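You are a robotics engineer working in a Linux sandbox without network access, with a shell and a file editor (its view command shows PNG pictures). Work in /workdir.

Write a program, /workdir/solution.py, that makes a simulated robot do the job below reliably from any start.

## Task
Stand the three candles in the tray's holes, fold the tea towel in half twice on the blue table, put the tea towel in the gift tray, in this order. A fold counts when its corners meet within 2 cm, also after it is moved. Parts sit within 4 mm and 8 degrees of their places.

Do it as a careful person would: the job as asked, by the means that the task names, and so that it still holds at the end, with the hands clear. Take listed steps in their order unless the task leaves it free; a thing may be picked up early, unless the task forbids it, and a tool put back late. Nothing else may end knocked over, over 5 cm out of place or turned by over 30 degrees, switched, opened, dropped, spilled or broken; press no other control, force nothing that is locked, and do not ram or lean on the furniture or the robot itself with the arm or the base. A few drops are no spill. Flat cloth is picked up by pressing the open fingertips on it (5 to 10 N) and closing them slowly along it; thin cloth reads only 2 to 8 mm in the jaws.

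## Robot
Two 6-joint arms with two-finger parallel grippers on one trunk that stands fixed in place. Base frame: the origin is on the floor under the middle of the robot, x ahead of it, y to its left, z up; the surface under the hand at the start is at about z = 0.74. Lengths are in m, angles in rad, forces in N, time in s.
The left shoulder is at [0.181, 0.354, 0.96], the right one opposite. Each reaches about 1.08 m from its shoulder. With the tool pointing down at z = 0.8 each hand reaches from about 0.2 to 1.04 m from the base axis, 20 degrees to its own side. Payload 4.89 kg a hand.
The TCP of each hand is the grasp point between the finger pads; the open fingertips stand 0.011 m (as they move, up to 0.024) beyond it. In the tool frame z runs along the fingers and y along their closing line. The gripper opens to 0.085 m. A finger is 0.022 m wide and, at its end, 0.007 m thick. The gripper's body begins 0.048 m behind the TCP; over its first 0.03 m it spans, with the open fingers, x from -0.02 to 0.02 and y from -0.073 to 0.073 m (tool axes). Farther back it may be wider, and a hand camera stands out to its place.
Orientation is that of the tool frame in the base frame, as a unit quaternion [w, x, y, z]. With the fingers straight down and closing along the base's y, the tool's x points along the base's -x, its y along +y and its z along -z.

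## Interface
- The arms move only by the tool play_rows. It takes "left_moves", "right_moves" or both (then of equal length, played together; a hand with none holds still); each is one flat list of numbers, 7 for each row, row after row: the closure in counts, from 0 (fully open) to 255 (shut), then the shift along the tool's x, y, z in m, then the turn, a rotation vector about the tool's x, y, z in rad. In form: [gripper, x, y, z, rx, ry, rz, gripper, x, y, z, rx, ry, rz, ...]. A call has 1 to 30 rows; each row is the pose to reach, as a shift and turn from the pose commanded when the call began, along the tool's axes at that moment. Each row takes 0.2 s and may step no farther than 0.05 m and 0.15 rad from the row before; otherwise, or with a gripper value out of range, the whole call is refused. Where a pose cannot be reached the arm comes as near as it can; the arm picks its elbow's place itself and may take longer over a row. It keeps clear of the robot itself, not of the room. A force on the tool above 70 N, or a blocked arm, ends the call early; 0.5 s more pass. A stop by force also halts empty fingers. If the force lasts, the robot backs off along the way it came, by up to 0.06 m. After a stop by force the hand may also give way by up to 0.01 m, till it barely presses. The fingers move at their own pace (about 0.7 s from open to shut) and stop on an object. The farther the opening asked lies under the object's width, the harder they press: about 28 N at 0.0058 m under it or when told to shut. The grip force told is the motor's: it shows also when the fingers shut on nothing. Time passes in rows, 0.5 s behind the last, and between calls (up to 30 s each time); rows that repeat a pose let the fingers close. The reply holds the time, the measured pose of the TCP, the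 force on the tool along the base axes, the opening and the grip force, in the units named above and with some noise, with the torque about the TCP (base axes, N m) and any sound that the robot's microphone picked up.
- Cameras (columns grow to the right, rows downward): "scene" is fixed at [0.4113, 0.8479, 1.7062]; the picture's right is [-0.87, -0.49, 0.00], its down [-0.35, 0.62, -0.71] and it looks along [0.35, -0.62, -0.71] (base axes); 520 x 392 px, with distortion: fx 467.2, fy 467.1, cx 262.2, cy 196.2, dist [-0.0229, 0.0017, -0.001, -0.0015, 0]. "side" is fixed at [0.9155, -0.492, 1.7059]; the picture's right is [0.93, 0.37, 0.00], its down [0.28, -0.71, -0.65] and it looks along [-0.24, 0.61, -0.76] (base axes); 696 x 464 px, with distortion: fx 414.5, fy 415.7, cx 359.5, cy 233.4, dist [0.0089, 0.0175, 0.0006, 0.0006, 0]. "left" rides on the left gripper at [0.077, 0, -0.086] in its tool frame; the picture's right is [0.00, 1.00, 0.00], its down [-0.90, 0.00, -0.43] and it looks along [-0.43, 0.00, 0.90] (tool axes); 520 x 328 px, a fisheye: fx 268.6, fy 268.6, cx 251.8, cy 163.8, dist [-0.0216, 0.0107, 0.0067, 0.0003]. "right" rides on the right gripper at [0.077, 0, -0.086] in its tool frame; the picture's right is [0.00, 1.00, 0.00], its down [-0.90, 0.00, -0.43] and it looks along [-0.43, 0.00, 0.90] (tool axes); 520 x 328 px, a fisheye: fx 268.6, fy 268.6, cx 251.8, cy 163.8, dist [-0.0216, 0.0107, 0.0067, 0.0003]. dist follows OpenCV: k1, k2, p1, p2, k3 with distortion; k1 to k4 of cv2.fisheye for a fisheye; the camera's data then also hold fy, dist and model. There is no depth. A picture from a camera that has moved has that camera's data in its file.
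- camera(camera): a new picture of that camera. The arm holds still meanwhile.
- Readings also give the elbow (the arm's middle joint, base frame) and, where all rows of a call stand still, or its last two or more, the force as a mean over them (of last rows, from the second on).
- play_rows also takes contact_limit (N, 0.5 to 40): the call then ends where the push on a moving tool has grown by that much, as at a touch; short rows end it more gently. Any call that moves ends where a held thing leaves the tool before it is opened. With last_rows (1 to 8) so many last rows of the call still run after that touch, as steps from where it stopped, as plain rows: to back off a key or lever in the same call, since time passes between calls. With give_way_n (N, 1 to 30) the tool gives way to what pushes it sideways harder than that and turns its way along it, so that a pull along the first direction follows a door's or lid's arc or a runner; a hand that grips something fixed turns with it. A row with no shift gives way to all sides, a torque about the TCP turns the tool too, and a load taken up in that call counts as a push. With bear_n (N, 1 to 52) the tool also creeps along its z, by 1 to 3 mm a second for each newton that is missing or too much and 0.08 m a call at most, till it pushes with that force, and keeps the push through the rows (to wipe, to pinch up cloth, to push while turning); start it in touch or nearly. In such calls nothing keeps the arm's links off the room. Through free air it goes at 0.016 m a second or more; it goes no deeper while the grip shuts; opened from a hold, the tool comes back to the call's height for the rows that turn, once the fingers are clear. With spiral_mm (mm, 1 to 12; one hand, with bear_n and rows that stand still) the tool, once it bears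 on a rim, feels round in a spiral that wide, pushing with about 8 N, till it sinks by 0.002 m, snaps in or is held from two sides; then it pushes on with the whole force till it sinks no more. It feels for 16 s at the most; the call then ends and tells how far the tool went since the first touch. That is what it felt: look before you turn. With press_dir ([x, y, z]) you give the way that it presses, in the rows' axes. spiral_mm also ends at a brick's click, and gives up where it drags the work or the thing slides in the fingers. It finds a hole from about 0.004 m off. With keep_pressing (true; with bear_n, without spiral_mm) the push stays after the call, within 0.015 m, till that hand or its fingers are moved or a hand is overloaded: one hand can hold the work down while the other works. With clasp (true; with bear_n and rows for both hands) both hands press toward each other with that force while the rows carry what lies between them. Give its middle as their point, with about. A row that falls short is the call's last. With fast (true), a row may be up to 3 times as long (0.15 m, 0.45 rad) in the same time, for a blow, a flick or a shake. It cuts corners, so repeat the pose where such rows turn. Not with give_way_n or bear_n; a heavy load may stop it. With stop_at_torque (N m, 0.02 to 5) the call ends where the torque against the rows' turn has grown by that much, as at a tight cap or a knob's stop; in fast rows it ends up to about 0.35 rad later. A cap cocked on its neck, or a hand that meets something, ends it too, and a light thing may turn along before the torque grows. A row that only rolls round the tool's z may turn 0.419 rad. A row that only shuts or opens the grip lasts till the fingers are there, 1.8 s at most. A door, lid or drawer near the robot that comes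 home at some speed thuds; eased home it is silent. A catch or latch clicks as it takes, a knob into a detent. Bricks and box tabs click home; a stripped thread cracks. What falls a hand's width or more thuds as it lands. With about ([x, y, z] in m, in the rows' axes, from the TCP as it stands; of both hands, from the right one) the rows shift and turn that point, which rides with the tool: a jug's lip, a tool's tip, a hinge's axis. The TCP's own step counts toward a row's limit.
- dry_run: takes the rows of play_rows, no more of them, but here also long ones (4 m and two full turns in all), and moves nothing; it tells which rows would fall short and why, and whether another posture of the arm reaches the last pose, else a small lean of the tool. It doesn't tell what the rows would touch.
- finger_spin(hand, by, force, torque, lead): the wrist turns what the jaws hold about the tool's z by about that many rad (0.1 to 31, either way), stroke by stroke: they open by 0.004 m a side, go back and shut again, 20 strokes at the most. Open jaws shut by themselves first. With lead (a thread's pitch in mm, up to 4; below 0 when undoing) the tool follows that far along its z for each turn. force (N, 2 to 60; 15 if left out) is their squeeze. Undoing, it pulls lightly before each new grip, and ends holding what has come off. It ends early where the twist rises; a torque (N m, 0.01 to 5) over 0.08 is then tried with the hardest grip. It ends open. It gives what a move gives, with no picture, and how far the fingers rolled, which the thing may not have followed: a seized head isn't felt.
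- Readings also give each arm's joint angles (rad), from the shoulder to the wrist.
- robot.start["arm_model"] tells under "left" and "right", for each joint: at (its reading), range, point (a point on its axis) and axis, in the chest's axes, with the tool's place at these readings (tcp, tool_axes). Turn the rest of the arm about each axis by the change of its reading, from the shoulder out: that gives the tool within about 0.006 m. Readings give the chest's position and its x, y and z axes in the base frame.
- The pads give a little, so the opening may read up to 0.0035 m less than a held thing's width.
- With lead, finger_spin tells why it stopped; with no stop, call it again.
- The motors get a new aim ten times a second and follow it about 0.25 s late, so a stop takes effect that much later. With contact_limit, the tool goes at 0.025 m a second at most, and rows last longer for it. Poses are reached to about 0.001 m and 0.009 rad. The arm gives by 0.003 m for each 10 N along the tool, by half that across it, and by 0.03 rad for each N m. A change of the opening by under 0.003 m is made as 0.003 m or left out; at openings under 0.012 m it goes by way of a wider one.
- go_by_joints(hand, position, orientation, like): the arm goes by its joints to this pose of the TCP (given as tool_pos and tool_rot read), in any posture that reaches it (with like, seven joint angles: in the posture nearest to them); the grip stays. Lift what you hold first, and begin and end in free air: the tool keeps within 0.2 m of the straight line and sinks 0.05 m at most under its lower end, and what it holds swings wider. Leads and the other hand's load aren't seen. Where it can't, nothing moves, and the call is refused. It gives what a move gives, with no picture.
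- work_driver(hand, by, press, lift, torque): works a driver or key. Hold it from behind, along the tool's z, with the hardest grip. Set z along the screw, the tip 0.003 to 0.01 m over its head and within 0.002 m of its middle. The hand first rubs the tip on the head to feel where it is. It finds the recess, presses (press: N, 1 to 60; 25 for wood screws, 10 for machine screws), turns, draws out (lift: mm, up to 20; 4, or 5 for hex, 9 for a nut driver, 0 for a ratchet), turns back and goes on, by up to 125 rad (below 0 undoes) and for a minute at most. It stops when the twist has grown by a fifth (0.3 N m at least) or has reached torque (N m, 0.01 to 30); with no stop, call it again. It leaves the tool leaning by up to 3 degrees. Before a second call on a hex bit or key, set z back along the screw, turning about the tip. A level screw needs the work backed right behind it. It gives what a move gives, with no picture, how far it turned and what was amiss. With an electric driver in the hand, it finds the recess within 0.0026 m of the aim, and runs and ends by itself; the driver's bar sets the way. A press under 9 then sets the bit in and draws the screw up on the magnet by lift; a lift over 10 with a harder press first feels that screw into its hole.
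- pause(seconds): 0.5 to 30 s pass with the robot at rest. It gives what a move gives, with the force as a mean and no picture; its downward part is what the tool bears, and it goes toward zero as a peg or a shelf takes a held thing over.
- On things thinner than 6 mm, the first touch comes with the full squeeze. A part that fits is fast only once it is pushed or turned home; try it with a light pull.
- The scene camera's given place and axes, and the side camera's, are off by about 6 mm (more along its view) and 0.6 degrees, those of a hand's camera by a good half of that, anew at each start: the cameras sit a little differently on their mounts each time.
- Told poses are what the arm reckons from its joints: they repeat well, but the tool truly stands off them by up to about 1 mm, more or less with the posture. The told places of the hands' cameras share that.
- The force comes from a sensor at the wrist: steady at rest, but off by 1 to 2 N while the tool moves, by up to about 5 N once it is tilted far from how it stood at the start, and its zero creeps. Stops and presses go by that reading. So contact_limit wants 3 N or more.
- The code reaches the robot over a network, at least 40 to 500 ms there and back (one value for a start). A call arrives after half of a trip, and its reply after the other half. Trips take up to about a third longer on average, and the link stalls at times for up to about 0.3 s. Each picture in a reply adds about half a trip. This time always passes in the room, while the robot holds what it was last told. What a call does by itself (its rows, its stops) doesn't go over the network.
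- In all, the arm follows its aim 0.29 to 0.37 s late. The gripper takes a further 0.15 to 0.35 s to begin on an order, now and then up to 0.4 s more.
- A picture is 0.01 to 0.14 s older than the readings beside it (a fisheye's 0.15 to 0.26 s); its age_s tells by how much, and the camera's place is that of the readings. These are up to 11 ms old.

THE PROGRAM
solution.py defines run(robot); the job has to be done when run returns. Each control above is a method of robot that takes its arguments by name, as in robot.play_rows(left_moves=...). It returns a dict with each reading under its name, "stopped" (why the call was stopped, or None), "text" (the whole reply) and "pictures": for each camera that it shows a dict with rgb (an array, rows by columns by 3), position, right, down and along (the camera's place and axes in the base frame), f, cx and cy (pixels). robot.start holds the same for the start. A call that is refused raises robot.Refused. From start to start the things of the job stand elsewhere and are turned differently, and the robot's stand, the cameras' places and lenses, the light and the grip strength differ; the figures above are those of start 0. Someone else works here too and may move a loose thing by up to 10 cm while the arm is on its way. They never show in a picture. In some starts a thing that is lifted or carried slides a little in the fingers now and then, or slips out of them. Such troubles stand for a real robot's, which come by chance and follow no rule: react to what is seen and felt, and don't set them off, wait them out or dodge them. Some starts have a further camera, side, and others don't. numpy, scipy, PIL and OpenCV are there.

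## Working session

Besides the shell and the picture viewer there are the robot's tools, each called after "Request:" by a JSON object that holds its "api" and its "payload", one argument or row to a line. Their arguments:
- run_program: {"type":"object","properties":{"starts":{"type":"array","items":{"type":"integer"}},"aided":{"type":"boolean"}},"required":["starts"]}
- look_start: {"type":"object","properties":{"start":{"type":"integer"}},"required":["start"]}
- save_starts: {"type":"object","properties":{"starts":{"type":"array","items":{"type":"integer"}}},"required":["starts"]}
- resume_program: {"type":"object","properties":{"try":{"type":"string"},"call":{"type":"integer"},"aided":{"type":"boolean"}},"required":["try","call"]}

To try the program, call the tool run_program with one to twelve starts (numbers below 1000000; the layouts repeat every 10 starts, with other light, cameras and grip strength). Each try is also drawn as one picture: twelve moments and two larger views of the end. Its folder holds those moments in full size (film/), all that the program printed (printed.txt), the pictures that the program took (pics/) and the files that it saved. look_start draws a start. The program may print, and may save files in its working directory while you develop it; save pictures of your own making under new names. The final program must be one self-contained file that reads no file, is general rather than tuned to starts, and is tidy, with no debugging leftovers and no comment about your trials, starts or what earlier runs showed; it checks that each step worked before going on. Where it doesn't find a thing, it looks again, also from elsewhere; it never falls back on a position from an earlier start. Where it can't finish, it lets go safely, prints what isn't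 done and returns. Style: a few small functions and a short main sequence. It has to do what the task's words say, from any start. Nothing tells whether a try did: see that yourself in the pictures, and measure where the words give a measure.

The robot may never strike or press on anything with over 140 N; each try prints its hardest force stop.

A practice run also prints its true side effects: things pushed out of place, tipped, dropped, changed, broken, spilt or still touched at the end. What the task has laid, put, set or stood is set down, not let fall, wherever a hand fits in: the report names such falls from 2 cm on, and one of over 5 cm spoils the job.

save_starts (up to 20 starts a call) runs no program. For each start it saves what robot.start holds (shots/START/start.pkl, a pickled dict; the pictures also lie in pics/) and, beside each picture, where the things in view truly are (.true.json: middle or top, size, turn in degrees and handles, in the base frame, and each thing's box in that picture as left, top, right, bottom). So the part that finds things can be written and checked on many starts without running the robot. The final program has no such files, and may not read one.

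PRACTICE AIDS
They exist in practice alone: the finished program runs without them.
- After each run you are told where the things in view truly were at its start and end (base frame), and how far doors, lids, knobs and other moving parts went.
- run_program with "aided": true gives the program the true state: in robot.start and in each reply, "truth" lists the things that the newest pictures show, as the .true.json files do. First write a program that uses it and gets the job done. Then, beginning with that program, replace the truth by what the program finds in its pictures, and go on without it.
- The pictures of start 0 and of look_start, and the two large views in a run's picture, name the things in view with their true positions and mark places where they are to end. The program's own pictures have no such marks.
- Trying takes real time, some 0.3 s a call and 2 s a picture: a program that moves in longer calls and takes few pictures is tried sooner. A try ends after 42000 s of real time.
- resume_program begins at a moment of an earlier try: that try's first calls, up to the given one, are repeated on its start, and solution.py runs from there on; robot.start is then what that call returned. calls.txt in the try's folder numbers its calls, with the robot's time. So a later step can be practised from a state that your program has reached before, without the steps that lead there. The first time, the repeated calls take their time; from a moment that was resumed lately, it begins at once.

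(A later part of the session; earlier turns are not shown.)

```bash
cd /workdir; cat src/core.py src/view.py
```

```text
import time, pickle
import contextlib
import itertools
import re

import cv2
import numpy as np
from scipy import ndimage, optimize, spatial
from scipy.spatial.transform import Rotation
np.set_printoptions(precision=4, suppress=True)

HANDS = ("left", "right")
OTHER = {"left": "right", "right": "left"}
SIDE = {"left": 1, "right": -1}
TABLE_Z = 0.74
JAW_SPAN = 0.085
CAMERA_MOUNT = np.array([0.077, 0.0, -0.086])
WRIST_OFFSET = 0.134  # from the plane in which the arm bends, towards the other arm


def unit(v):
    return np.asarray(v, float) / np.linalg.norm(v)


def wrap(angle, period=2 * np.pi):
    return (angle + period / 2) % period - period / 2


def heading(v):
    return np.arctan2(v[1], v[0])


def towards(angle):
    return np.array([np.cos(angle), np.sin(angle)])


def across(v):
    return np.array([-v[1], v[0]])


def pose_at(place, yaw, tilt=0.0, roll=0.0):
    """The fingers close at right angles to the direction yaw; they lean towards it by tilt and to its left by roll."""
    return np.array([*place, yaw, tilt, roll])


def axes(pose):
    return Rotation.from_euler("ZXY", [pose[3], pose[5], np.pi - pose[4]]).as_matrix()


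def arm_base(hand):
    return np.array([0.06, 0.42 * SIDE[hand], 0.96])


def bearing(hand, xy):
    return heading(np.asarray(xy)[:2] - arm_base(hand)[:2])


def distance_to(hand, xy):
    return np.linalg.norm(np.asarray(xy)[..., :2] - arm_base(hand)[:2], axis=-1)


def near_bearing(hand, xy, yaw, period=2 * np.pi):
    """The same direction (or line, with a period of pi) as yaw, with the wrist turned least."""
    return bearing(hand, xy) + wrap(yaw - bearing(hand, xy), period)


def swing(hand, xy):
    """The direction in which the arm stretches when its wrist is above xy."""
    x, y = np.moveaxis(xy[..., :2] - arm_base(hand)[:2], -1, 0)
    return np.arctan2(y, x) + SIDE[hand] * np.arcsin(np.minimum(WRIST_OFFSET / np.hypot(x, y), 1))


def spare_reach(hand, pose):
    """How far the arm is from being stretched out or doubled up; negative where it can't take the pose."""
    tool = axes(pose)
    wrist = pose[:3] - 0.242 * tool[:, 2]
    normal = np.append(across(towards(swing(hand, wrist))), 0)
    link = np.cross(tool[:, 2], normal)
    roll = np.arctan2(normal @ tool[:, 0], normal @ tool[:, 1])
    if abs(roll) > 2.95 or np.linalg.norm(link) < 0.3:
        return -1.0
    forearm_end = wrist - 0.1 * unit(link) - arm_base(hand)
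    return min(0.817 - np.sqrt(max(forearm_end @ forearm_end - WRIST_OFFSET ** 2, 0)), distance_to(hand, wrist) - 0.25)


def arm_gap(places):
    """How far the arms keep apart, seen from above, with the hands at these places; negative where they cross."""
    gaps = []
    for hand in HANDS:
        x, y = np.moveaxis(places[OTHER[hand]][..., :2] - places[hand][..., :2], -1, 0)
        cos, sin = towards(swing(hand, places[hand]))
        gaps.append(np.where(x * cos + y * sin > 0, np.hypot(x, y), SIDE[hand] * (x * sin - y * cos)))
    return np.minimum(*gaps)


def within_reach(hand, pose, spare=0.008):
    """This pose, drawn in towards the shoulder as far as the arm's reach needs."""
    inwards = np.r_[-towards(bearing(hand, pose)), 0, 0, 0, 0]
    nearer = (pose + shift * inwards for shift in np.arange(0, 0.3, 0.004))
    return next((near for near in nearer if spare_reach(hand, near) > spare), pose)


def rest_pose(hand, direction=0.0):
    """Out of the other arm's way: in this direction from the hand's own shoulder, or straight ahead of it."""
    direction = SIDE[hand] * max(SIDE[hand] * direction, 0.1)
    return pose_at((*(arm_base(hand)[:2] + 0.5 * towards(direction)), TABLE_Z + 0.3), direction)


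class Stuck(Exception):
    """An empty hand didn't get to where it was sent."""


def in_rows(paths, speed):
    """Cuts the hands' paths, which have equally many poses, into steps that a row can take."""
    steps = np.abs(np.diff(list(paths.values()), axis=1))
    cost = np.maximum(np.linalg.norm(steps[..., :3], axis=2) / (0.2 * speed), np.linalg.norm(steps[..., 3:], axis=2) / 0.145)
    counts = np.maximum(np.ceil(cost.max(axis=0) - 1e-6), 1).astype(int)
    return {hand: np.vstack([path[0], *(np.linspace(a, b, n + 1)[1:] for a, b, n in zip(path, path[1:], counts))])
            for hand, path in paths.items()}


class Arms:
    """Moves the hands along straight lines and keeps the newest readings."""

    def __init__(self, robot):
        self.robot, self.readings = robot, robot.start
        self.aim = {hand: self.pose(hand) for hand in HANDS}
        self.jaws = {hand: (0.0 if self.readings[hand + "_grip_force"] > 8 else min(self.width(hand), JAW_SPAN)) for hand in HANDS}
        self.commanded = {hand: self.frame(hand) for hand in HANDS}
        self.t0 = time.time()
        self.truth = robot.start.get("truth")
        self.calls = 0
        self.tag = ""
        self.rest = {hand: rest_pose(hand) for hand in HANDS}
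        self.mount = {}

    def frame(self, hand):
        w, x, y, z = self.readings[hand + "_tool_rot"]
        return np.array(self.readings[hand + "_tool_pos"]), Rotation.from_quat([x, y, z, w]).as_matrix()

    def pose(self, hand):
        place, tool = self.frame(hand)
        yaw, roll, pitch = Rotation.from_matrix(tool).as_euler("ZXY")
        return pose_at(place, near_bearing(hand, place, yaw), wrap(np.pi - pitch), roll)

    def width(self, hand):
        return self.readings[hand + "_grip_width"]

    def force(self, hand):
        return np.array(self.readings.get(hand + "_mean force", self.readings[hand + "_wrist_force"]))

    def play(self, rows, **options):
        """rows: for each hand a list of (pose, opening). Returns why the call stopped, if it did."""
        moves = {}
        for hand, steps in rows.items():
            place, tool = self.commanded[hand]
            moves[hand + "_moves"] = [
                float(number) for pose, opening in steps
                for number in (round(255 * (1 - opening / JAW_SPAN)), *(tool.T @ (pose[:3] - place)),
                               *Rotation.from_matrix(tool.T @ axes(pose)).as_rotvec())]
        self.readings = self.robot.play_rows(**moves, **options)
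        self.calls += 1
        for hand, steps in rows.items():
            self.aim[hand], self.jaws[hand] = steps[-1]
            self.commanded[hand] = self.aim[hand][:3], axes(self.aim[hand])
            place, tool = self.frame(hand)
            off = np.linalg.norm(place - self.aim[hand][:3])
            if off > 0.0012 or np.abs(tool - self.commanded[hand][1]).max() > 0.008:
                self.aim[hand], self.commanded[hand] = self.pose(hand), (place, tool)
            if not options and (off > 0.012 or self.readings["stopped"]):  # dev
                self.log(f"SHORT {off:.3f} " + self.text()[:400], hand)  # dev
        return self.readings["stopped"]

    def move(self, paths, speed=0.24, jaws=None, cloth=False, **options):
        """Takes each hand through its poses, all in step; jaws: openings to take on the way.
        With cloth, it goes on where the robot stops for a lost load: one layer reads like none."""
        legs = max(map(len, paths.values()))
        paths = in_rows({hand: [self.aim[hand], *path] + [path[-1]] * (legs - len(path)) for hand, path in paths.items()}, speed)
        paths = in_rows({hand: [path[0], *(within_reach(hand, pose, 0) for pose in path[1:])] for hand, path in paths.items()}, speed)
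        opening = {**self.jaws, **(jaws or {})}
        rows = {hand: [(pose, opening[hand]) for pose in path[1:]] for hand, path in paths.items()}
        for first in range(0, max(map(len, rows.values())), 30):
            stopped = self.play({hand: steps[first:first + 30] for hand, steps in rows.items()}, **options)
            if stopped and cloth and "left the tool" in stopped:
                done = first + int(re.search(r"row (\d+)", self.readings["text"])[1])
                rest = {hand: [pose for pose, _ in steps[min(done, len(steps) - 1):]] for hand, steps in rows.items()}
                return self.move(rest, speed, jaws, cloth, **options)
            if stopped:
                return stopped
        return None

    def grip(self, openings, rows=1, **options):
        """Brings the jaws to these openings in so many rows."""
        return self.play({hand: [(self.aim[hand], w) for w in np.linspace(self.jaws[hand], opening, rows + 1)[1:]]
                          for hand, opening in openings.items()}, **options)

    def look(self, hand):
        """A new view from this hand's camera; the first one also finds how the camera sits on its mount."""
        reply = self.robot.camera(camera=hand)
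        picture, (place, tool) = reply["pictures"][hand], self.frame(hand)
        if hand not in self.mount and self.width(hand) > 0.08:
            error, clarity = mount_error(View(picture), place, tool, self.width(hand))
            if clarity > 0.5:
                self.mount[hand] = error
        view = View(picture, tool @ self.mount.get(hand, np.zeros(3)))
        view.hide_fingers(place, tool, self.width(hand))
        self.calls += 1  # dev
        self.truth = reply.get("truth") or self.truth  # dev
        ok, png = cv2.imencode(".png", picture["rgb"])  # dev
        with open("views.pkl", "ab") as f:  # dev
            pickle.dump(dict(call=self.calls, hand=hand, pic={**picture, "rgb": png}, shift=view.position - picture["position"], truth=reply.get("truth"), poses={h: self.pose(h) for h in HANDS}, widths={h: self.width(h) for h in HANDS}, tag=self.tag), f)  # dev
        return view

    def text(self):
        return " | ".join(l for l in self.readings["text"].split("\n") if not l.startswith(("left", "right", "chest", "clock")))

    def thing(self, name):
        return [x for x in self.truth if x["name"] == name]

    def log(self, msg="", *hands):
        l = self.readings
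        with open("log.txt", "a") as f:
            print(f"#{self.calls} [{time.time()-self.t0:.0f}s clk {l['clock']:.1f}] {msg}", *(f"{h[0]}:{np.round(self.pose(h),3)} w={l[h+'_grip_width']:.4f} F={np.round(self.force(h),1)}" for h in hands), file=f)


def view_pose(hand, target, distance, yaw=None, slant=0.2, offset=0.2):
    """The steepest reachable pose whose camera has the target in the clear part of its picture."""
    yaw = bearing(hand, target) if yaw is None else yaw
    for slant in np.arange(slant, 1.2, 0.05):
        pose = pose_at(target, yaw, slant - offset)
        sight = np.array([*(np.sin(slant) * towards(yaw)), -np.cos(slant)])
        pose[:3] = target - distance * sight - axes(pose) @ CAMERA_MOUNT
        if spare_reach(hand, pose) > 0.02:
            return pose
    return None


class View:
    """A picture with its camera's geometry."""

    def __init__(self, picture, shift=(0, 0, 0)):
        self.rgb = np.asarray(picture["rgb"], np.float32)
        self.lens = picture
        self.axes = np.array([picture["right"], picture["down"], picture["along"]], float)
        self.position = np.array(picture["position"], float) + shift
        self.clear = np.ones(self.rgb.shape[:2], np.float32)

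    def hide_fingers(self, place, tool, width):
        """Marks the pixels that the hand's own fingers cover, and those outside the lens's circle."""
        pad, tip = width / 2, 0.026 - 1.8 * width ** 2
        finger = np.array([[x * half, y, z] for x in (-1, 1) for half, y, z in (
            (0.013, pad - 0.002, tip), (0.013, pad + 0.01, tip), (0.02, pad + 0.04, tip - 0.035),
            (0.02, pad - 0.002, -0.045), (0.02, pad + 0.06, -0.06))])
        for side in (1, -1):
            outline = cv2.convexHull(np.int32(self.pixels(place + finger * [1, side, 1] @ tool.T)))
            cv2.fillConvexPoly(self.clear, outline, 0)
        rows, columns = np.indices(self.clear.shape)
        self.clear[(np.hypot(columns - self.lens["cx"], rows - self.lens["cy"]) > 1.05 * self.lens["f"])
                   | (rows > 0.9 * len(rows))] = 0

    def pixels(self, points):
        """Where points of the base frame appear: (column, row)."""
        lens = self.lens
        x, y, z = np.moveaxis((np.asarray(points, float) - self.position) @ self.axes.T, -1, 0)
        off_axis = np.hypot(x, y) + 1e-12
        angle = np.arctan2(off_axis, z)
        k = list(lens.get("dist", [0] * 5))
        if lens.get("model") == "fisheye":
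            offset = angle * np.polyval([k[3], k[2], k[1], k[0], 1], angle ** 2)
        else:
            offset = np.tan(np.minimum(angle, 1.2))
            offset = offset * np.polyval([k[4], k[1], k[0], 1], offset ** 2)
        return np.stack([lens["cx"] - 0.5 + lens["f"] * offset * x / off_axis,
                         lens["cy"] - 0.5 + lens.get("fy", lens["f"]) * offset * y / off_axis], -1)

    def sample(self, image, points, outside=0):
        """The image's values at the places where these points appear."""
        spots = self.pixels(points).astype(np.float32)
        values = cv2.remap(image, spots.reshape(-1, spots.shape[-2], 2), None, cv2.INTER_LINEAR,
                           borderValue=(outside,) * 4)
        return values.reshape(spots.shape[:-1] + image.shape[2:])

    def excess(self, more, less):
        """By what share one colour channel exceeds another, at each pixel."""
        a, b = self.rgb[..., "rgb".index(more)], self.rgb[..., "rgb".index(less)]
        return (a - b) / (a + b + 8)

    def blue(self):
        """From 0 to 1: how much each pixel looks like the table top."""
        return np.clip(np.minimum(self.excess("b", "r") / 0.14, self.excess("g", "r") / 0.08), 0, 1)

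    def pink(self):
        """From 0 to 1: how much each pixel looks like the tray's insert or the towel's stripes."""
        return np.clip(np.minimum(self.excess("r", "g") / 0.3, self.excess("b", "g") / 0.08 + 0.3), 0, 1)

    def amber(self):
        """From 0 to 1: how much each pixel looks like the candles' glass."""
        return np.clip(np.minimum((self.excess("r", "g") - 0.15) / 0.06, (self.excess("g", "b") - 0.01) / 0.08), 0, 1)


def at_height(xy, z):
    xy = np.asarray(xy, float)
    return np.concatenate([xy, np.full(xy.shape[:-1] + (1,), z)], -1)


def best_shift(score, dimensions, span, steps=9):
    """The shift within +-span with the highest score (which takes many shifts at once), and that score."""
    grid = np.stack(np.meshgrid(*[np.linspace(-1, 1, steps)] * dimensions), -1).reshape(-1, dimensions)
    shift = np.zeros(dimensions)
    while span > 0.0002:
        scores = score(shift + span * grid)
        shift, span = shift + span * grid[scores.argmax()], span * 2.5 / (steps - 1)
    return shift, scores.max()


def mount_error(view, place, tool, width):
    """How far the hand's camera sits from its told place (tool axes), from the outline of the open fingers."""
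    def outline(grow):
        side, tip, pad = 0.011 + grow, 0.011 + grow, width / 2 - grow
        corners = np.array([[-side, pad, -0.012], [-side, pad, tip], [side, pad, tip],
                            [side, pad + 0.007 + 2 * grow, tip], [side, pad + 0.007 + 2 * grow, 0.002]])
        finger = np.vstack([np.linspace(a, b, 14)[2:-2] for a, b in zip(corners, corners[1:])])
        return place + np.vstack([finger, finger * [1, -1, 1]]) @ tool.T

    shade = np.log(cv2.GaussianBlur(view.rgb[..., 2], (0, 0), 0.8) + 40)

    def contrast(shifts):
        moved = (shifts @ tool.T)[:, None]
        step = view.sample(shade, outline(0.0006) - moved) - view.sample(shade, outline(-0.0006) - moved)
        return np.tanh(step / 0.4).mean(axis=1)

    return best_shift(contrast, 3, 0.01, 21)


def circle(radius, count=48):
    return radius * towards(np.linspace(0, 2 * np.pi, count, endpoint=False)).T


def fit_disc(view, around, guess, radius, z, span=0.012):
    """The middle of a level disc that shows as a gap in the image `around`, and how clear its rim is."""
    def contrast(shifts):
        middles = (guess + shifts)[:, None]
        outer, inner = (view.sample(around, at_height(middles + circle(radius + d), z)) for d in (0.002, -0.002))
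        return (outer - inner).mean(axis=1)

    shift, clarity = best_shift(contrast, 2, span, 13)
    return guess + shift, clarity
```

```bash
cd /workdir; cat src/towelsee.py src/towel.py
```

```text
TOWEL_LENGTH, TOWEL_WIDTH = 0.494, 0.354
STRIPES = (0.021, 0.038)  # from the short edges


class Corner:
    """A corner of the towel, with the directions in which its long and its short edge leave it."""

    def __init__(self, place, long, short, likeness, flat=True):
        self.place, self.long, self.short, self.likeness, self.flat = place, long, short, likeness, flat
        self.inward = unit(long + short)


def blunt_corner(place, inward, likeness):
    return Corner(place, unit(inward + across(inward)), unit(inward - across(inward)), likeness, flat=False)


def colour_map(view, points):
    """How much warmer, redder and yellower than the bare table these points look."""
    colours = np.array([view.sample(view.excess(*pair), points) for pair in ("rb", "rg", "gb")])
    bare = colours[0] < -0.08
    return colours - (np.median(colours[:, bare], axis=1)[:, None, None] if bare.any() else 0)


class Cloth:
    """The towel as it shows from above, put together from the nearest of the views at each place."""

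    STEP = 0.002

    def __init__(self, scene, views):
        self.table, self.views, self.grid = scene.table, views, table_grid(scene.table, self.STEP, 0.012)
        floor = on_tray_floor(scene.tray, self.grid)
        points = np.dstack([self.grid, np.where(floor, TRAY_FLOOR, TABLE_Z) + 0.003])
        nearness = np.array([view.sample(view.clear, points) / np.sum((points - view.position) ** 2, axis=-1)
                             for view in views])
        best = nearness.argmax(axis=0)
        self.rgb = np.choose(best[..., None], [view.sample(view.rgb, points) for view in views])  # dev
        warmth, red, yellow = np.choose(best, [colour_map(view, points) for view in views])
        covered = (nearness.max(axis=0) > 0.5) & (np.maximum(warmth / 0.225, red / 0.2) > 0.55)
        wooden = np.abs(yellow - 0.28) < 0.12
        covered &= ~in_tray(scene.tray, self.grid, 0.025) | (floor & ~wooden)
        covered[covered] = scene.fixtures.query(self.grid[covered], distance_upper_bound=0.02)[0] > 0.01
        inside = ndimage.binary_fill_holes(largest(opened(covered, 1)))
        warmth, red = (image - np.median(image[inside | ~inside.any()]) for image in (warmth, red))
        self.mask, self.red = np.float32(inside), np.float32(np.clip(red / 0.14, 0, 1))
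        self.printed = self.mask * ((warmth > 0.12) | (red > 0.09))
        self.points, self.rim = self.grid[inside], self.grid[inside & ~ndimage.binary_erosion(inside)]
        self.share = len(self.points) * self.STEP ** 2 / (TOWEL_LENGTH * TOWEL_WIDTH)
        self.corners = self.find_corners() if len(self.points) else []

    def at(self, image, xy):
        """The values of one of this map's images at these places."""
        u, v = np.moveaxis(self.table.uv(xy) - self.table.uv(self.grid[0, 0]), -1, 0) / self.STEP
        return ndimage.map_coordinates(image, [v, u], order=1)

    def extent(self, start, direction):
        """How far the cloth goes on from start in this direction."""
        lines = Frame(start, direction).grid((-0.015, 0.016), (0.0005, 0.5), 0.001)
        return 0.001 * np.median(self.at(self.mask, lines).sum(axis=0))

    def corner_likeness(self, places, long, short):
        """From 0 to 1: how well the outline and the stripes fit corners that lie flat."""
        def mean(image, a, b):
            a, b = (np.ravel(values)[:, None, None] for values in np.meshgrid(a, b))
            return self.at(image, places + a * long + b * short).mean(axis=0)

        along, stripes = np.linspace(0.005, 0.055, 6), np.array(STRIPES)
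        edges = [mean(self.mask, *inner) - mean(self.mask, *outer)
                 for inner, outer in (((0.004, along), (-0.004, along)), ((along, 0.004), (along, -0.004)))]
        gaps = np.array([0.01, stripes.mean(), 0.049])
        striped = np.max([mean(self.red, stripes + off, along) - mean(self.red, gaps + off, along)
                          for off in (-0.002, 0, 0.002)], axis=0)
        return (edges[0] + edges[1] + 2 * striped) / 4

    def find_corners(self):
        """The corners that lie flat and free, clearest first."""
        tips = self.rim[self.at(cv2.blur(self.mask, (15, 15)), self.rim) < 0.42]
        inward = heading((self.at(self.mask, tips[:, None] + circle(0.025)) @ circle(1)).T)
        found = []
        for turn, side in itertools.product(np.radians(np.arange(-15, 16, 5)), (np.pi / 4, -np.pi / 4)):
            long, short = towards(inward + turn - side).T, towards(inward + turn + side).T
            places = tips - 0.001 * (long + short)
            found += [Corner(*fit) for fit in zip(places, long, short, self.corner_likeness(places, long, short)) if fit[3] > 0.7]
        corners = []
        for corner in sorted(found, key=lambda corner: -corner.likeness):
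            if all(np.linalg.norm(corner.place - other.place) > 0.03 for other in corners):
                corners.append(corner)
        return corners

    def handles(self):
        """The corners; then the places where the outline juts out: the sharper and more striped, the likelier."""
        kernel = np.float32(disc(0.04 / self.STEP))
        cover = self.at(cv2.filter2D(self.mask, -1, kernel / kernel.sum()), self.rim)
        stripes = self.grid[self.mask * cv2.morphologyEx(self.red, cv2.MORPH_TOPHAT, disc(3)) > 0.4]
        handles = list(self.corners)
        for share, place in sorted(zip(cover, self.rim), key=lambda entry: entry[0]):
            if share < 0.44 and all(np.linalg.norm(place - handle.place) > 0.045 for handle in handles):
                inward = unit(self.points[np.linalg.norm(self.points - place, axis=1) < 0.05].mean(axis=0) - place + 1e-9)
                striped = min(np.sum(np.linalg.norm(stripes - place, axis=1) < 0.05) / 40, 1)
                handles.append(blunt_corner(place, inward, 0.35 * min((0.5 - share) / 0.25, 1) + 0.25 * striped))
        return handles

    def overlaid(self, corner):
        """Higher where another layer lies across this corner's edges: its print shows in the long edge's
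        plain margin, and it hides the stripes."""
        def cost(slant):
            def mean(image, insets, length):
                a, b = (values[..., None] for values in np.meshgrid(np.arange(0.05, length, 0.004), insets))
                return self.at(image, corner.place + a * corner.long + (b + slant * a) * corner.short).mean()

            outline = mean(self.mask, 0.004, 0.11) - mean(self.mask, -0.004, 0.11)
            return mean(self.printed, [0.004, 0.008, 0.012], 0.36) + 0.1 * (1 - outline)

        a, b = (values[..., None] for values in np.meshgrid(np.arange(0.005, 0.07, 0.002), np.arange(0.05, 0.3, 0.004)))
        striped = self.at(self.red, corner.place + a * corner.long + b * corner.short).max(axis=1) > 0.5
        return min(map(cost, np.arange(-0.14, 0.15, 0.02))) - 0.15 * striped.mean()

    def far_end(self, corner, handles):
        """The handle at the other end of this corner's long edge, or None. Where the towel lies open but for that
        end, it is a place on the edge short of the tucked part, so that this can drop open."""
        end = corner.place + (TOWEL_LENGTH - 0.025) * corner.long
        other = min(handles, key=lambda handle: np.linalg.norm(handle.place - end))
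        if np.linalg.norm(other.place - end) > 0.11:
            return None
        inside = corner.place + ((other.place - corner.place) @ corner.long - 0.05) * corner.long + 0.06 * corner.short
        inset = self.extent(inside, -corner.short)
        if other.flat or self.share < 0.62 or abs(inset - 0.06) > 0.03:
            return other
        return Corner(inside - inset * corner.short, -corner.long, corner.short, other.likeness)

    def long_edges(self):
        """Pairs of handles at the ends of a long edge, those that lie most freely first."""
        handles = self.handles()
        pairs = [(corner, other) for corner in self.corners if (other := self.far_end(corner, handles))]
        return sorted(pairs, key=lambda pair: self.overlaid(pair[0]) - 0.1 * pair[1].likeness)

    def straight_edges(self):
        """Frames at the middles of the long edges that lie straight between two corners, v into the cloth."""
        edges = []
        for first, second in itertools.combinations(self.corners, 2):
            span = second.place - first.place
            if (abs(np.linalg.norm(span) - TOWEL_LENGTH) < 0.02 and first.short @ second.short > 0.9
                    and min(first.long @ unit(span), -second.long @ unit(span)) > 0.95):
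                edges.append(Frame(first.place + span / 2, across(span) * np.sign(across(span) @ first.short)))
        return edges


FINGER = 0.0245  # the shut fingertips beyond the grasp point
CLOTH_Z = TABLE_Z + 0.001
DIAGONAL = np.hypot(TOWEL_LENGTH, TOWEL_WIDTH)
RUN_UP = 0.1  # how much farther than its length the cloth is drawn while it is laid


def tip_pose(xy, height, yaw, tilt=0.0, roll=0.0):
    """The pose that has the lowest edge of the shut fingertips this high above the cloth on the table."""
    pose = pose_at((*xy, CLOTH_Z + height + 0.011 * abs(np.sin(tilt)) + 0.008 * abs(np.sin(roll))), yaw, tilt, roll)
    pose[:3] -= FINGER * axes(pose)[:, 2]
    return pose


def fingertips(pose):
    return (pose[:3] + FINGER * axes(pose)[:, 2])[:2]


def finger_retreat(opening):
    """How much shorter the fingers are at this opening than when shut."""
    return 1.6 * opening ** 2


def reach_tip(hand, xy, height, yaw, tilt=None, roll=None, least=0.0):
    """The pose with the fingertips at this point. What isn't given of tilt and roll is as small as the reach allows."""
    free = np.array([tilt is None, roll is None])
    helpful = unit(free * towards(bearing(hand, xy) - yaw + 1e-9)) * np.sign(distance_to(hand, xy) - 0.5)
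    poses = (tip_pose(xy, height, yaw, *np.where(free, lean * helpful, (tilt or 0, roll or 0)))
             for lean in least + np.arange(0, 0.6 + min(7 * height, 0.7), 0.05))
    return within_reach(hand, max(poses, key=lambda pose: min(spare_reach(hand, pose), 0.01)))


def reach_margin(hand, xy, height=0.0):
    """Roughly how much farther out or in the fingertips could go at this height above the table."""
    distance = distance_to(hand, xy)
    return np.minimum(np.interp(height, [0, 0.1, 0.35, 0.62], [1.04, 1.09, 1.09, 1.0]) - distance, distance - 0.3)


def free_margin(scene, xy):
    """How far these points are from the tray's side of the table and from the things at the back."""
    beside = scene.tray.uv(xy)[..., 0] * np.sign(scene.tray.uv(scene.table.origin)[0]) - 0.158
    return np.minimum(beside, scene.fixtures.query(xy, distance_upper_bound=0.08)[0] - 0.03)


def edge_margin(scene, xy):
    u, v = np.moveaxis(scene.table.uv(xy), -1, 0)
    return np.minimum(scene.table.length / 2 - np.abs(u), np.minimum(v, scene.table.depth - v)) - 0.012


class Lane(Frame):
    """Where hanging cloth is laid down: it will cover v from -length to 0. holds: the u of each hand."""

    def __init__(self, origin, deep, length, holds, over_edge, score=0.0):
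        super().__init__(origin, deep)
        self.length, self.holds, self.over_edge, self.score = length, holds, over_edge, score

    def way(self, rest, sweep):
        """Place (v) and height of the fingertips. The lower edge is swept back by the table's edge or by its top."""
        start, length = -self.length - RUN_UP, self.length
        touch = (start, sweep) if self.over_edge else (0.03 - length, length - 0.035)
        return [(start, length + 0.025), touch, (-0.06, 0.03), (0, rest)]


def find_lane(scene, length, width, holds, then=(), yaw=None, ahead=None, over_edge=0.3):
    """The best lane for cloth of this size. then: (hand, u, v) that is to be well within reach afterwards;
    yaw: the line along which it needs no turning of the cloth; ahead: the direction that it is to have, roughly;
    over_edge: the merit of drawing the cloth up over the table's near edge."""
    middles, turns = table_grid(scene.table, 0.02).reshape(-1, 2), scene.table.yaw + np.radians(np.arange(0, 360, 7.5))
    middles = middles[free_margin(scene, middles) > 0]
    origin, deep = np.repeat(middles, len(turns), axis=0), np.tile(towards(turns).T, (len(middles), 1))
    left, sides, start = deep[:, ::-1] * [-1, 1], np.linspace(-width / 2, width / 2, 4), -length - RUN_UP
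    laid = np.array([origin + u * left + v * deep for u in sides for v in np.linspace(-length, 0.02, 5)])
    hung = np.array([origin + u * left + start * deep for u in sides])
    room = np.min([*free_margin(scene, laid), *edge_margin(scene, laid), *(free_margin(scene, hung) + 0.03)], axis=0)
    beyond = scene.table.uv(hung)[..., 1].max(axis=0) < -0.045
    merit = 2 * np.minimum(room, 0.03) + np.where(beyond, over_edge, -0.3 * (edge_margin(scene, hung).min(axis=0) < 0))
    merit -= 0 if yaw is None else 0.03 * np.abs(left @ towards(yaw))
    merit -= 0 if ahead is None else np.maximum(0.6 - deep @ ahead, 0)
    scores = []
    for sign in (1, -1):
        ends = [{hand: origin + sign * u * left + v * deep for hand, u in holds.items()} for v in (start, 0)]
        reach = np.min([reach_margin(hand, places[hand], height) for places, height in zip(ends, (length, 0)) for hand in holds]
                       + [reach_margin(hand, origin + sign * u * left + v * deep) - 0.08 for hand, u, v in then], axis=0)
        apart = np.min([arm_gap(places) for places in ends], axis=0) - 0.2 if len(holds) == 2 else 1
        scores.append(merit + np.minimum(reach, 0.1) + 0.5 * np.minimum(apart, 0.1)
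                      + 20 * np.minimum(np.minimum(room, reach), np.minimum(apart, 0)))
        scene.dev = getattr(scene, "dev", [])[-1:] + [(room, reach, apart + 0 * room)]  # dev
    mirrored, best = np.unravel_index(np.argmax(scores), np.shape(scores))
    lane = Lane(origin[best], deep[best], length, {hand: -u if mirrored else u for hand, u in holds.items()}, beyond[best], np.max(scores))
    lane.info = f"{np.round(scene.table.uv(origin[best]), 2)} {np.degrees(wrap(heading(deep[best]) - scene.table.yaw)):.0f} room {room[best]:.3f} reach {scene.dev[mirrored][1][best]:.3f} apart {scene.dev[mirrored][2][best]:.2f} edge {lane.over_edge}"  # dev
    return lane


def press_on(arms, poses, opening):
    """Sets the open fingertips down on the cloth under these poses."""
    go(arms, {hand: raised(pose, pose[2] + 0.025) for hand, pose in poses.items()}, opening)
    for hand, pose in poses.items():
        arms.move({hand: [raised(pose, pose[2] - 0.016)]}, contact_limit=4)


def pinch(arms, poses, opening):
    """Presses the open fingertips on the cloth under these poses and shuts them along it."""
    press_on(arms, poses, opening)
    arms.move({hand: [raised(arms.aim[hand], arms.aim[hand][2] - 0.0015)] for hand in poses})
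    rise = max(finger_retreat(opening) - 0.006, 0)
    arms.play({hand: [(raised(arms.aim[hand], arms.aim[hand][2] + share * rise), (1 - share) * opening)
                      for share in (1 / 3, 2 / 3, 1)] for hand in poses})
    arms.log(f"pinched {opening}", *poses)  # dev


def lift(arms, places, height, yaws, tilt=None):
    """Raises the held cloth till it hangs, and takes each hand over its place."""
    ways = {}
    for hand, there in places.items():
        start = arms.aim[hand]
        here = fingertips(start)
        ways[hand] = [within_reach(hand, raised(start, start[2] + 0.03))] + [
            reach_tip(hand, here + share * (there - here), rise * height, start[3] + share * (yaws[hand] - start[3]), tilt)
            for share, rise in ((0.1, 0.5), (0.4, 1), (0.7, 1), (1, 1))]
    arms.move(ways, cloth=True)
    arms.log("lifted", *places)  # dev


def hand_gap(arms):
    return fingertips(arms.pose("left")) - fingertips(arms.pose("right"))


def stretch(arms, most):
    """Moves the hands apart till the cloth between them is taut. Returns their distance then, or None."""
    shift = np.r_[unit(hand_gap(arms)) * (most - np.linalg.norm(hand_gap(arms))) / 2, 0, 0, 0, 0]
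    ends = {hand: [within_reach(hand, arms.aim[hand] + SIDE[hand] * shift)] for hand in HANDS}
    taut = arms.move(ends, cloth=True, contact_limit=3)
    arms.log(f"taut {np.linalg.norm(hand_gap(arms)):.3f} {bool(taut)}", *HANDS)  # dev
    return np.linalg.norm(hand_gap(arms)) if taut else None


def lay(arms, lane, way, yaws, tilt=None, speed=0.2):
    """Lays the hanging cloth down, drawing it along so that its lower edge trails."""
    arms.move({hand: [reach_tip(hand, lane.at(u, v), height, yaws[hand], tilt) for v, height in way]
               for hand, u in lane.holds.items()}, speed, cloth=True)
    arms.log("laid", *lane.holds)  # dev


def release(arms, strokes, opening=0.04):
    """Opens the fingers and draws each hand off by its stroke, which lays the pinched fold flat."""
    arms.grip(dict.fromkeys(strokes, opening))
    arms.move({hand: [within_reach(hand, arms.aim[hand] + np.r_[stroke, rise, 0, 0, 0]) for rise in (0.002, 0.06)]
               for hand, stroke in strokes.items()}, speed=0.12)


def see_towel(arms, scene, attempt=0):
    """The cloth as both hands see it from above the free part of the table."""
    middle = scene.table.at(0.15, 0.2)
    return Cloth(scene, survey(arms, middle, (scene.table.yaw + heading(middle)) / 2, attempt, 0.56))


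def see_closer(arms, scene, cloth, places):
    """The same cloth, with each hand's place seen from near by."""
    targets = {hand: at_height(xy, TABLE_Z) for hand, xy in places.items()}
    return Cloth(scene, cloth.views + look_at(arms, targets, 0.36, slant=0.15, offset=0.2))


CORNER_INSET, CORNER_OPENING = 0.04, 0.06


def grip_point(corner):
    return corner.place + CORNER_INSET * corner.inward


def pinchable(scene, hand, corner):
    xy = grip_point(corner)
    return (reach_margin(hand, xy) > -0.03 and edge_margin(scene, xy) > 0.015 and scene.fixtures.query(xy)[0] > 0.01
            and (on_tray_floor(scene.tray, xy, 0.06) or not in_tray(scene.tray, xy, 0.04)))


def corner_grip(hand, corner):
    """The pose that pinches this corner along its middle line, the cloth on the side of the other hand."""
    xy = grip_point(corner)
    turn = np.clip(wrap(heading(corner.inward) + SIDE[hand] * np.pi / 2 - bearing(hand, xy)), -2.6, 2.6)
    for share in (1, 0.75, 0.5, 0.25, 0):
        askew = wrap(turn, np.pi) * (1 - share)
        pose = reach_tip(hand, xy, 0, bearing(hand, xy) + np.clip(turn - askew, -2.6, 2.6), roll=0)
        if np.linalg.norm(fingertips(pose) - xy) < 0.001:
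            return pose
    return reach_tip(hand, xy, 0, bearing(hand, xy), roll=0)


def crease_grip(hand, xy, crease):
    """The pose that pinches up a fold along this direction."""
    return reach_tip(hand, xy, 0, near_bearing(hand, xy, heading(crease), np.pi), roll=0)


def turned(yaw, crease):
    """The yaw nearest to this one that has the held fold along the direction crease."""
    return yaw + wrap(heading(crease) - yaw, np.pi)


def hem_grips(corners):
    """By hand, poses that pinch the flat corners across their long edge: that takes no pleat along with them."""
    places = {hand: corner.place + 0.016 * corner.long + 0.042 * corner.short for hand, corner in corners.items() if corner.flat}
    poses = {hand: crease_grip(hand, xy, corners[hand].long) for hand, xy in places.items()}
    return {hand: pose for hand, pose in poses.items() if np.linalg.norm(fingertips(pose) - places[hand]) < 0.003}


def share_out(scene, pairs):
    """The first of these pairs of handles that the two hands can pinch together, by hands; or None."""
    for pair in pairs:
        for grips in (dict(zip(HANDS, pair)), dict(zip(HANDS, pair[::-1]))):
            if (all(pinchable(scene, hand, corner) for hand, corner in grips.items())
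                    and arm_gap({hand: grip_point(corner) for hand, corner in grips.items()}) > 0.2):
                return grips
    return None


def far_pairs(handles):
    """Pairs of handles that lie far apart, the likeliest to be corners first."""
    def length(pair):
        return np.linalg.norm(pair[0].place - pair[1].place)

    pairs = [pair for pair in itertools.combinations(handles, 2) if length(pair) > 0.38]
    return sorted(pairs, key=lambda pair: -pair[0].likeness - pair[1].likeness - 3 * min(length(pair), 0.52))


def single_grip(scene, cloth, afresh):
    """The likeliest corner that a hand can pinch, or else a place on the cloth's outline or inside it; by hand.
    afresh: a place well inside comes first, where the fingers take only the top layer."""
    def blunt(place, likeness):
        return blunt_corner(place, unit(cloth.points.mean(axis=0) - place + 1e-9), likeness)

    depth = ndimage.distance_transform_edt(cloth.mask) * cloth.STEP
    inner = [blunt(place, 0) for place in cloth.rim[::20]] + [
        blunt(place, 1 + min(cloth.at(depth, place[None])[0], 0.05) if afresh else -0.1) for place in cloth.points[::100]]
    choices = [(hand, handle) for handle in cloth.handles() + inner for hand in HANDS if pinchable(scene, hand, handle)]
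    handy = max(HANDS, key=lambda hand: trail_lane(scene, hand).score)
    return dict(sorted(choices, key=lambda choice: choice[1].likeness + 0.5 * (choice[0] == handy))[-1:])


def trail_lane(scene, hand):
    return find_lane(scene, DIAGONAL - 0.04, 0.16, {hand: 0}, [(OTHER[hand], 0, -0.55)],
                     ahead=np.array([0, SIDE[hand]]), over_edge=-0.3)


def trail(arms, scene, hand):
    """Lays the cloth that hangs from one hand out in a line. Returns where its held end is."""
    lane = trail_lane(scene, hand)
    arms.log(f"trail {hand} {lane.info}")  # dev
    yaws = {hand: near_bearing(hand, lane.origin, lane.yaw - SIDE[hand] * np.pi / 2)}
    lift(arms, {hand: lane.at(0, -lane.length - RUN_UP)}, lane.length + 0.025, yaws)
    lay(arms, lane, lane.way(0.002, lane.length / 2), yaws)
    release(arms, {hand: 0.035 * lane.deep})
    return [lane.origin]


def spread_lane(scene, length, gap):
    """The lane for cloth that hangs this far down from two points this far apart."""
    holds = {hand: SIDE[hand] * (gap - 0.008) / 2 for hand in HANDS}
    return find_lane(scene, length, max(gap + 0.03, min(gap + 0.09, 0.5)), holds,
                     [(hand, SIDE[hand] * min(gap, 0.45) / 2, -length) for hand in HANDS])


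def spread(arms, scene, length, hems):
    """Stretches the cloth between the hands and lays it down. Returns where its held ends are.
    hems: the hands that hold a fold along the edge; the others hold one across it."""
    def yaws():
        ahead = heading(-across(lane.left * np.sign(lane.holds["left"])))
        return {hand: turned(arms.aim[hand][3], lane.left) if hand in hems else ahead for hand in HANDS}

    lane, slack = spread_lane(scene, length, 0.44), np.linalg.norm(hand_gap(arms)) - 0.015
    lift(arms, {hand: lane.at(np.sign(u) * slack / 2, -0.22) for hand, u in lane.holds.items()}, 0.38, yaws())
    if gap := stretch(arms, DIAGONAL - 0.03):
        lane = spread_lane(scene, length, gap)
    arms.log(f"spread {lane.info}")  # dev
    lay(arms, lane, [(0.05 - length, length + 0.07), *lane.way(0.002, length / 2)], yaws())
    release(arms, {hand: 0.035 * unit(lane.deep + np.sign(u) * lane.left) for hand, u in lane.holds.items()})
    return [lane.at(u, 0) for u in lane.holds.values()]


def open_out(arms, scene, cloth, history):
    """One step towards a flat towel: by a long edge, else by the ends of a trail, else by one corner.
    history: for each step before, where the points were laid that it held; returns those of this step."""
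    def held_last(corner):
        return any(np.linalg.norm(corner.place - place) < 0.1 for place in history[-1])

    folded = cloth.share < 0.33 and len(cloth.points) * cloth.STEP ** 2 > 0.9 * np.prod(bounding_box(cloth.points)[2:])
    stalled = sum(len(held) == 2 for held in history[-5:]) == 5
    edges = [pair for pair in cloth.long_edges() if cloth.share > 0.45 and not stalled and not all(map(held_last, pair))]
    by_edge = share_out(scene, edges)
    by_ends = len(history[-1]) == 1 and share_out(scene, far_pairs(cloth.handles()))
    grips = by_edge or by_ends or single_grip(scene, cloth, len(history[-1]) == 1 or folded)
    if not grips:
        return []
    hems = hem_grips(by_edge or {})
    arms.log(f"chosen {'E' if by_edge else ''}" + " ".join(f"{h[0].upper() if h in hems else h[0]}{np.linalg.norm(cloth.true[:, :2] - k.place, axis=1).argmin()}:{k.likeness:.2f}/{1000 * np.linalg.norm(cloth.true[:, :2] - k.place, axis=1).min():.0f}" for h, k in grips.items()))  # dev
    pinch(arms, {hand: hems[hand] if hand in hems else corner_grip(hand, corner) for hand, corner in grips.items()}, CORNER_OPENING)
    return spread(arms, scene, 0.325 if by_edge else 0.3, hems) if len(grips) == 2 else trail(arms, scene, *grips)
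```

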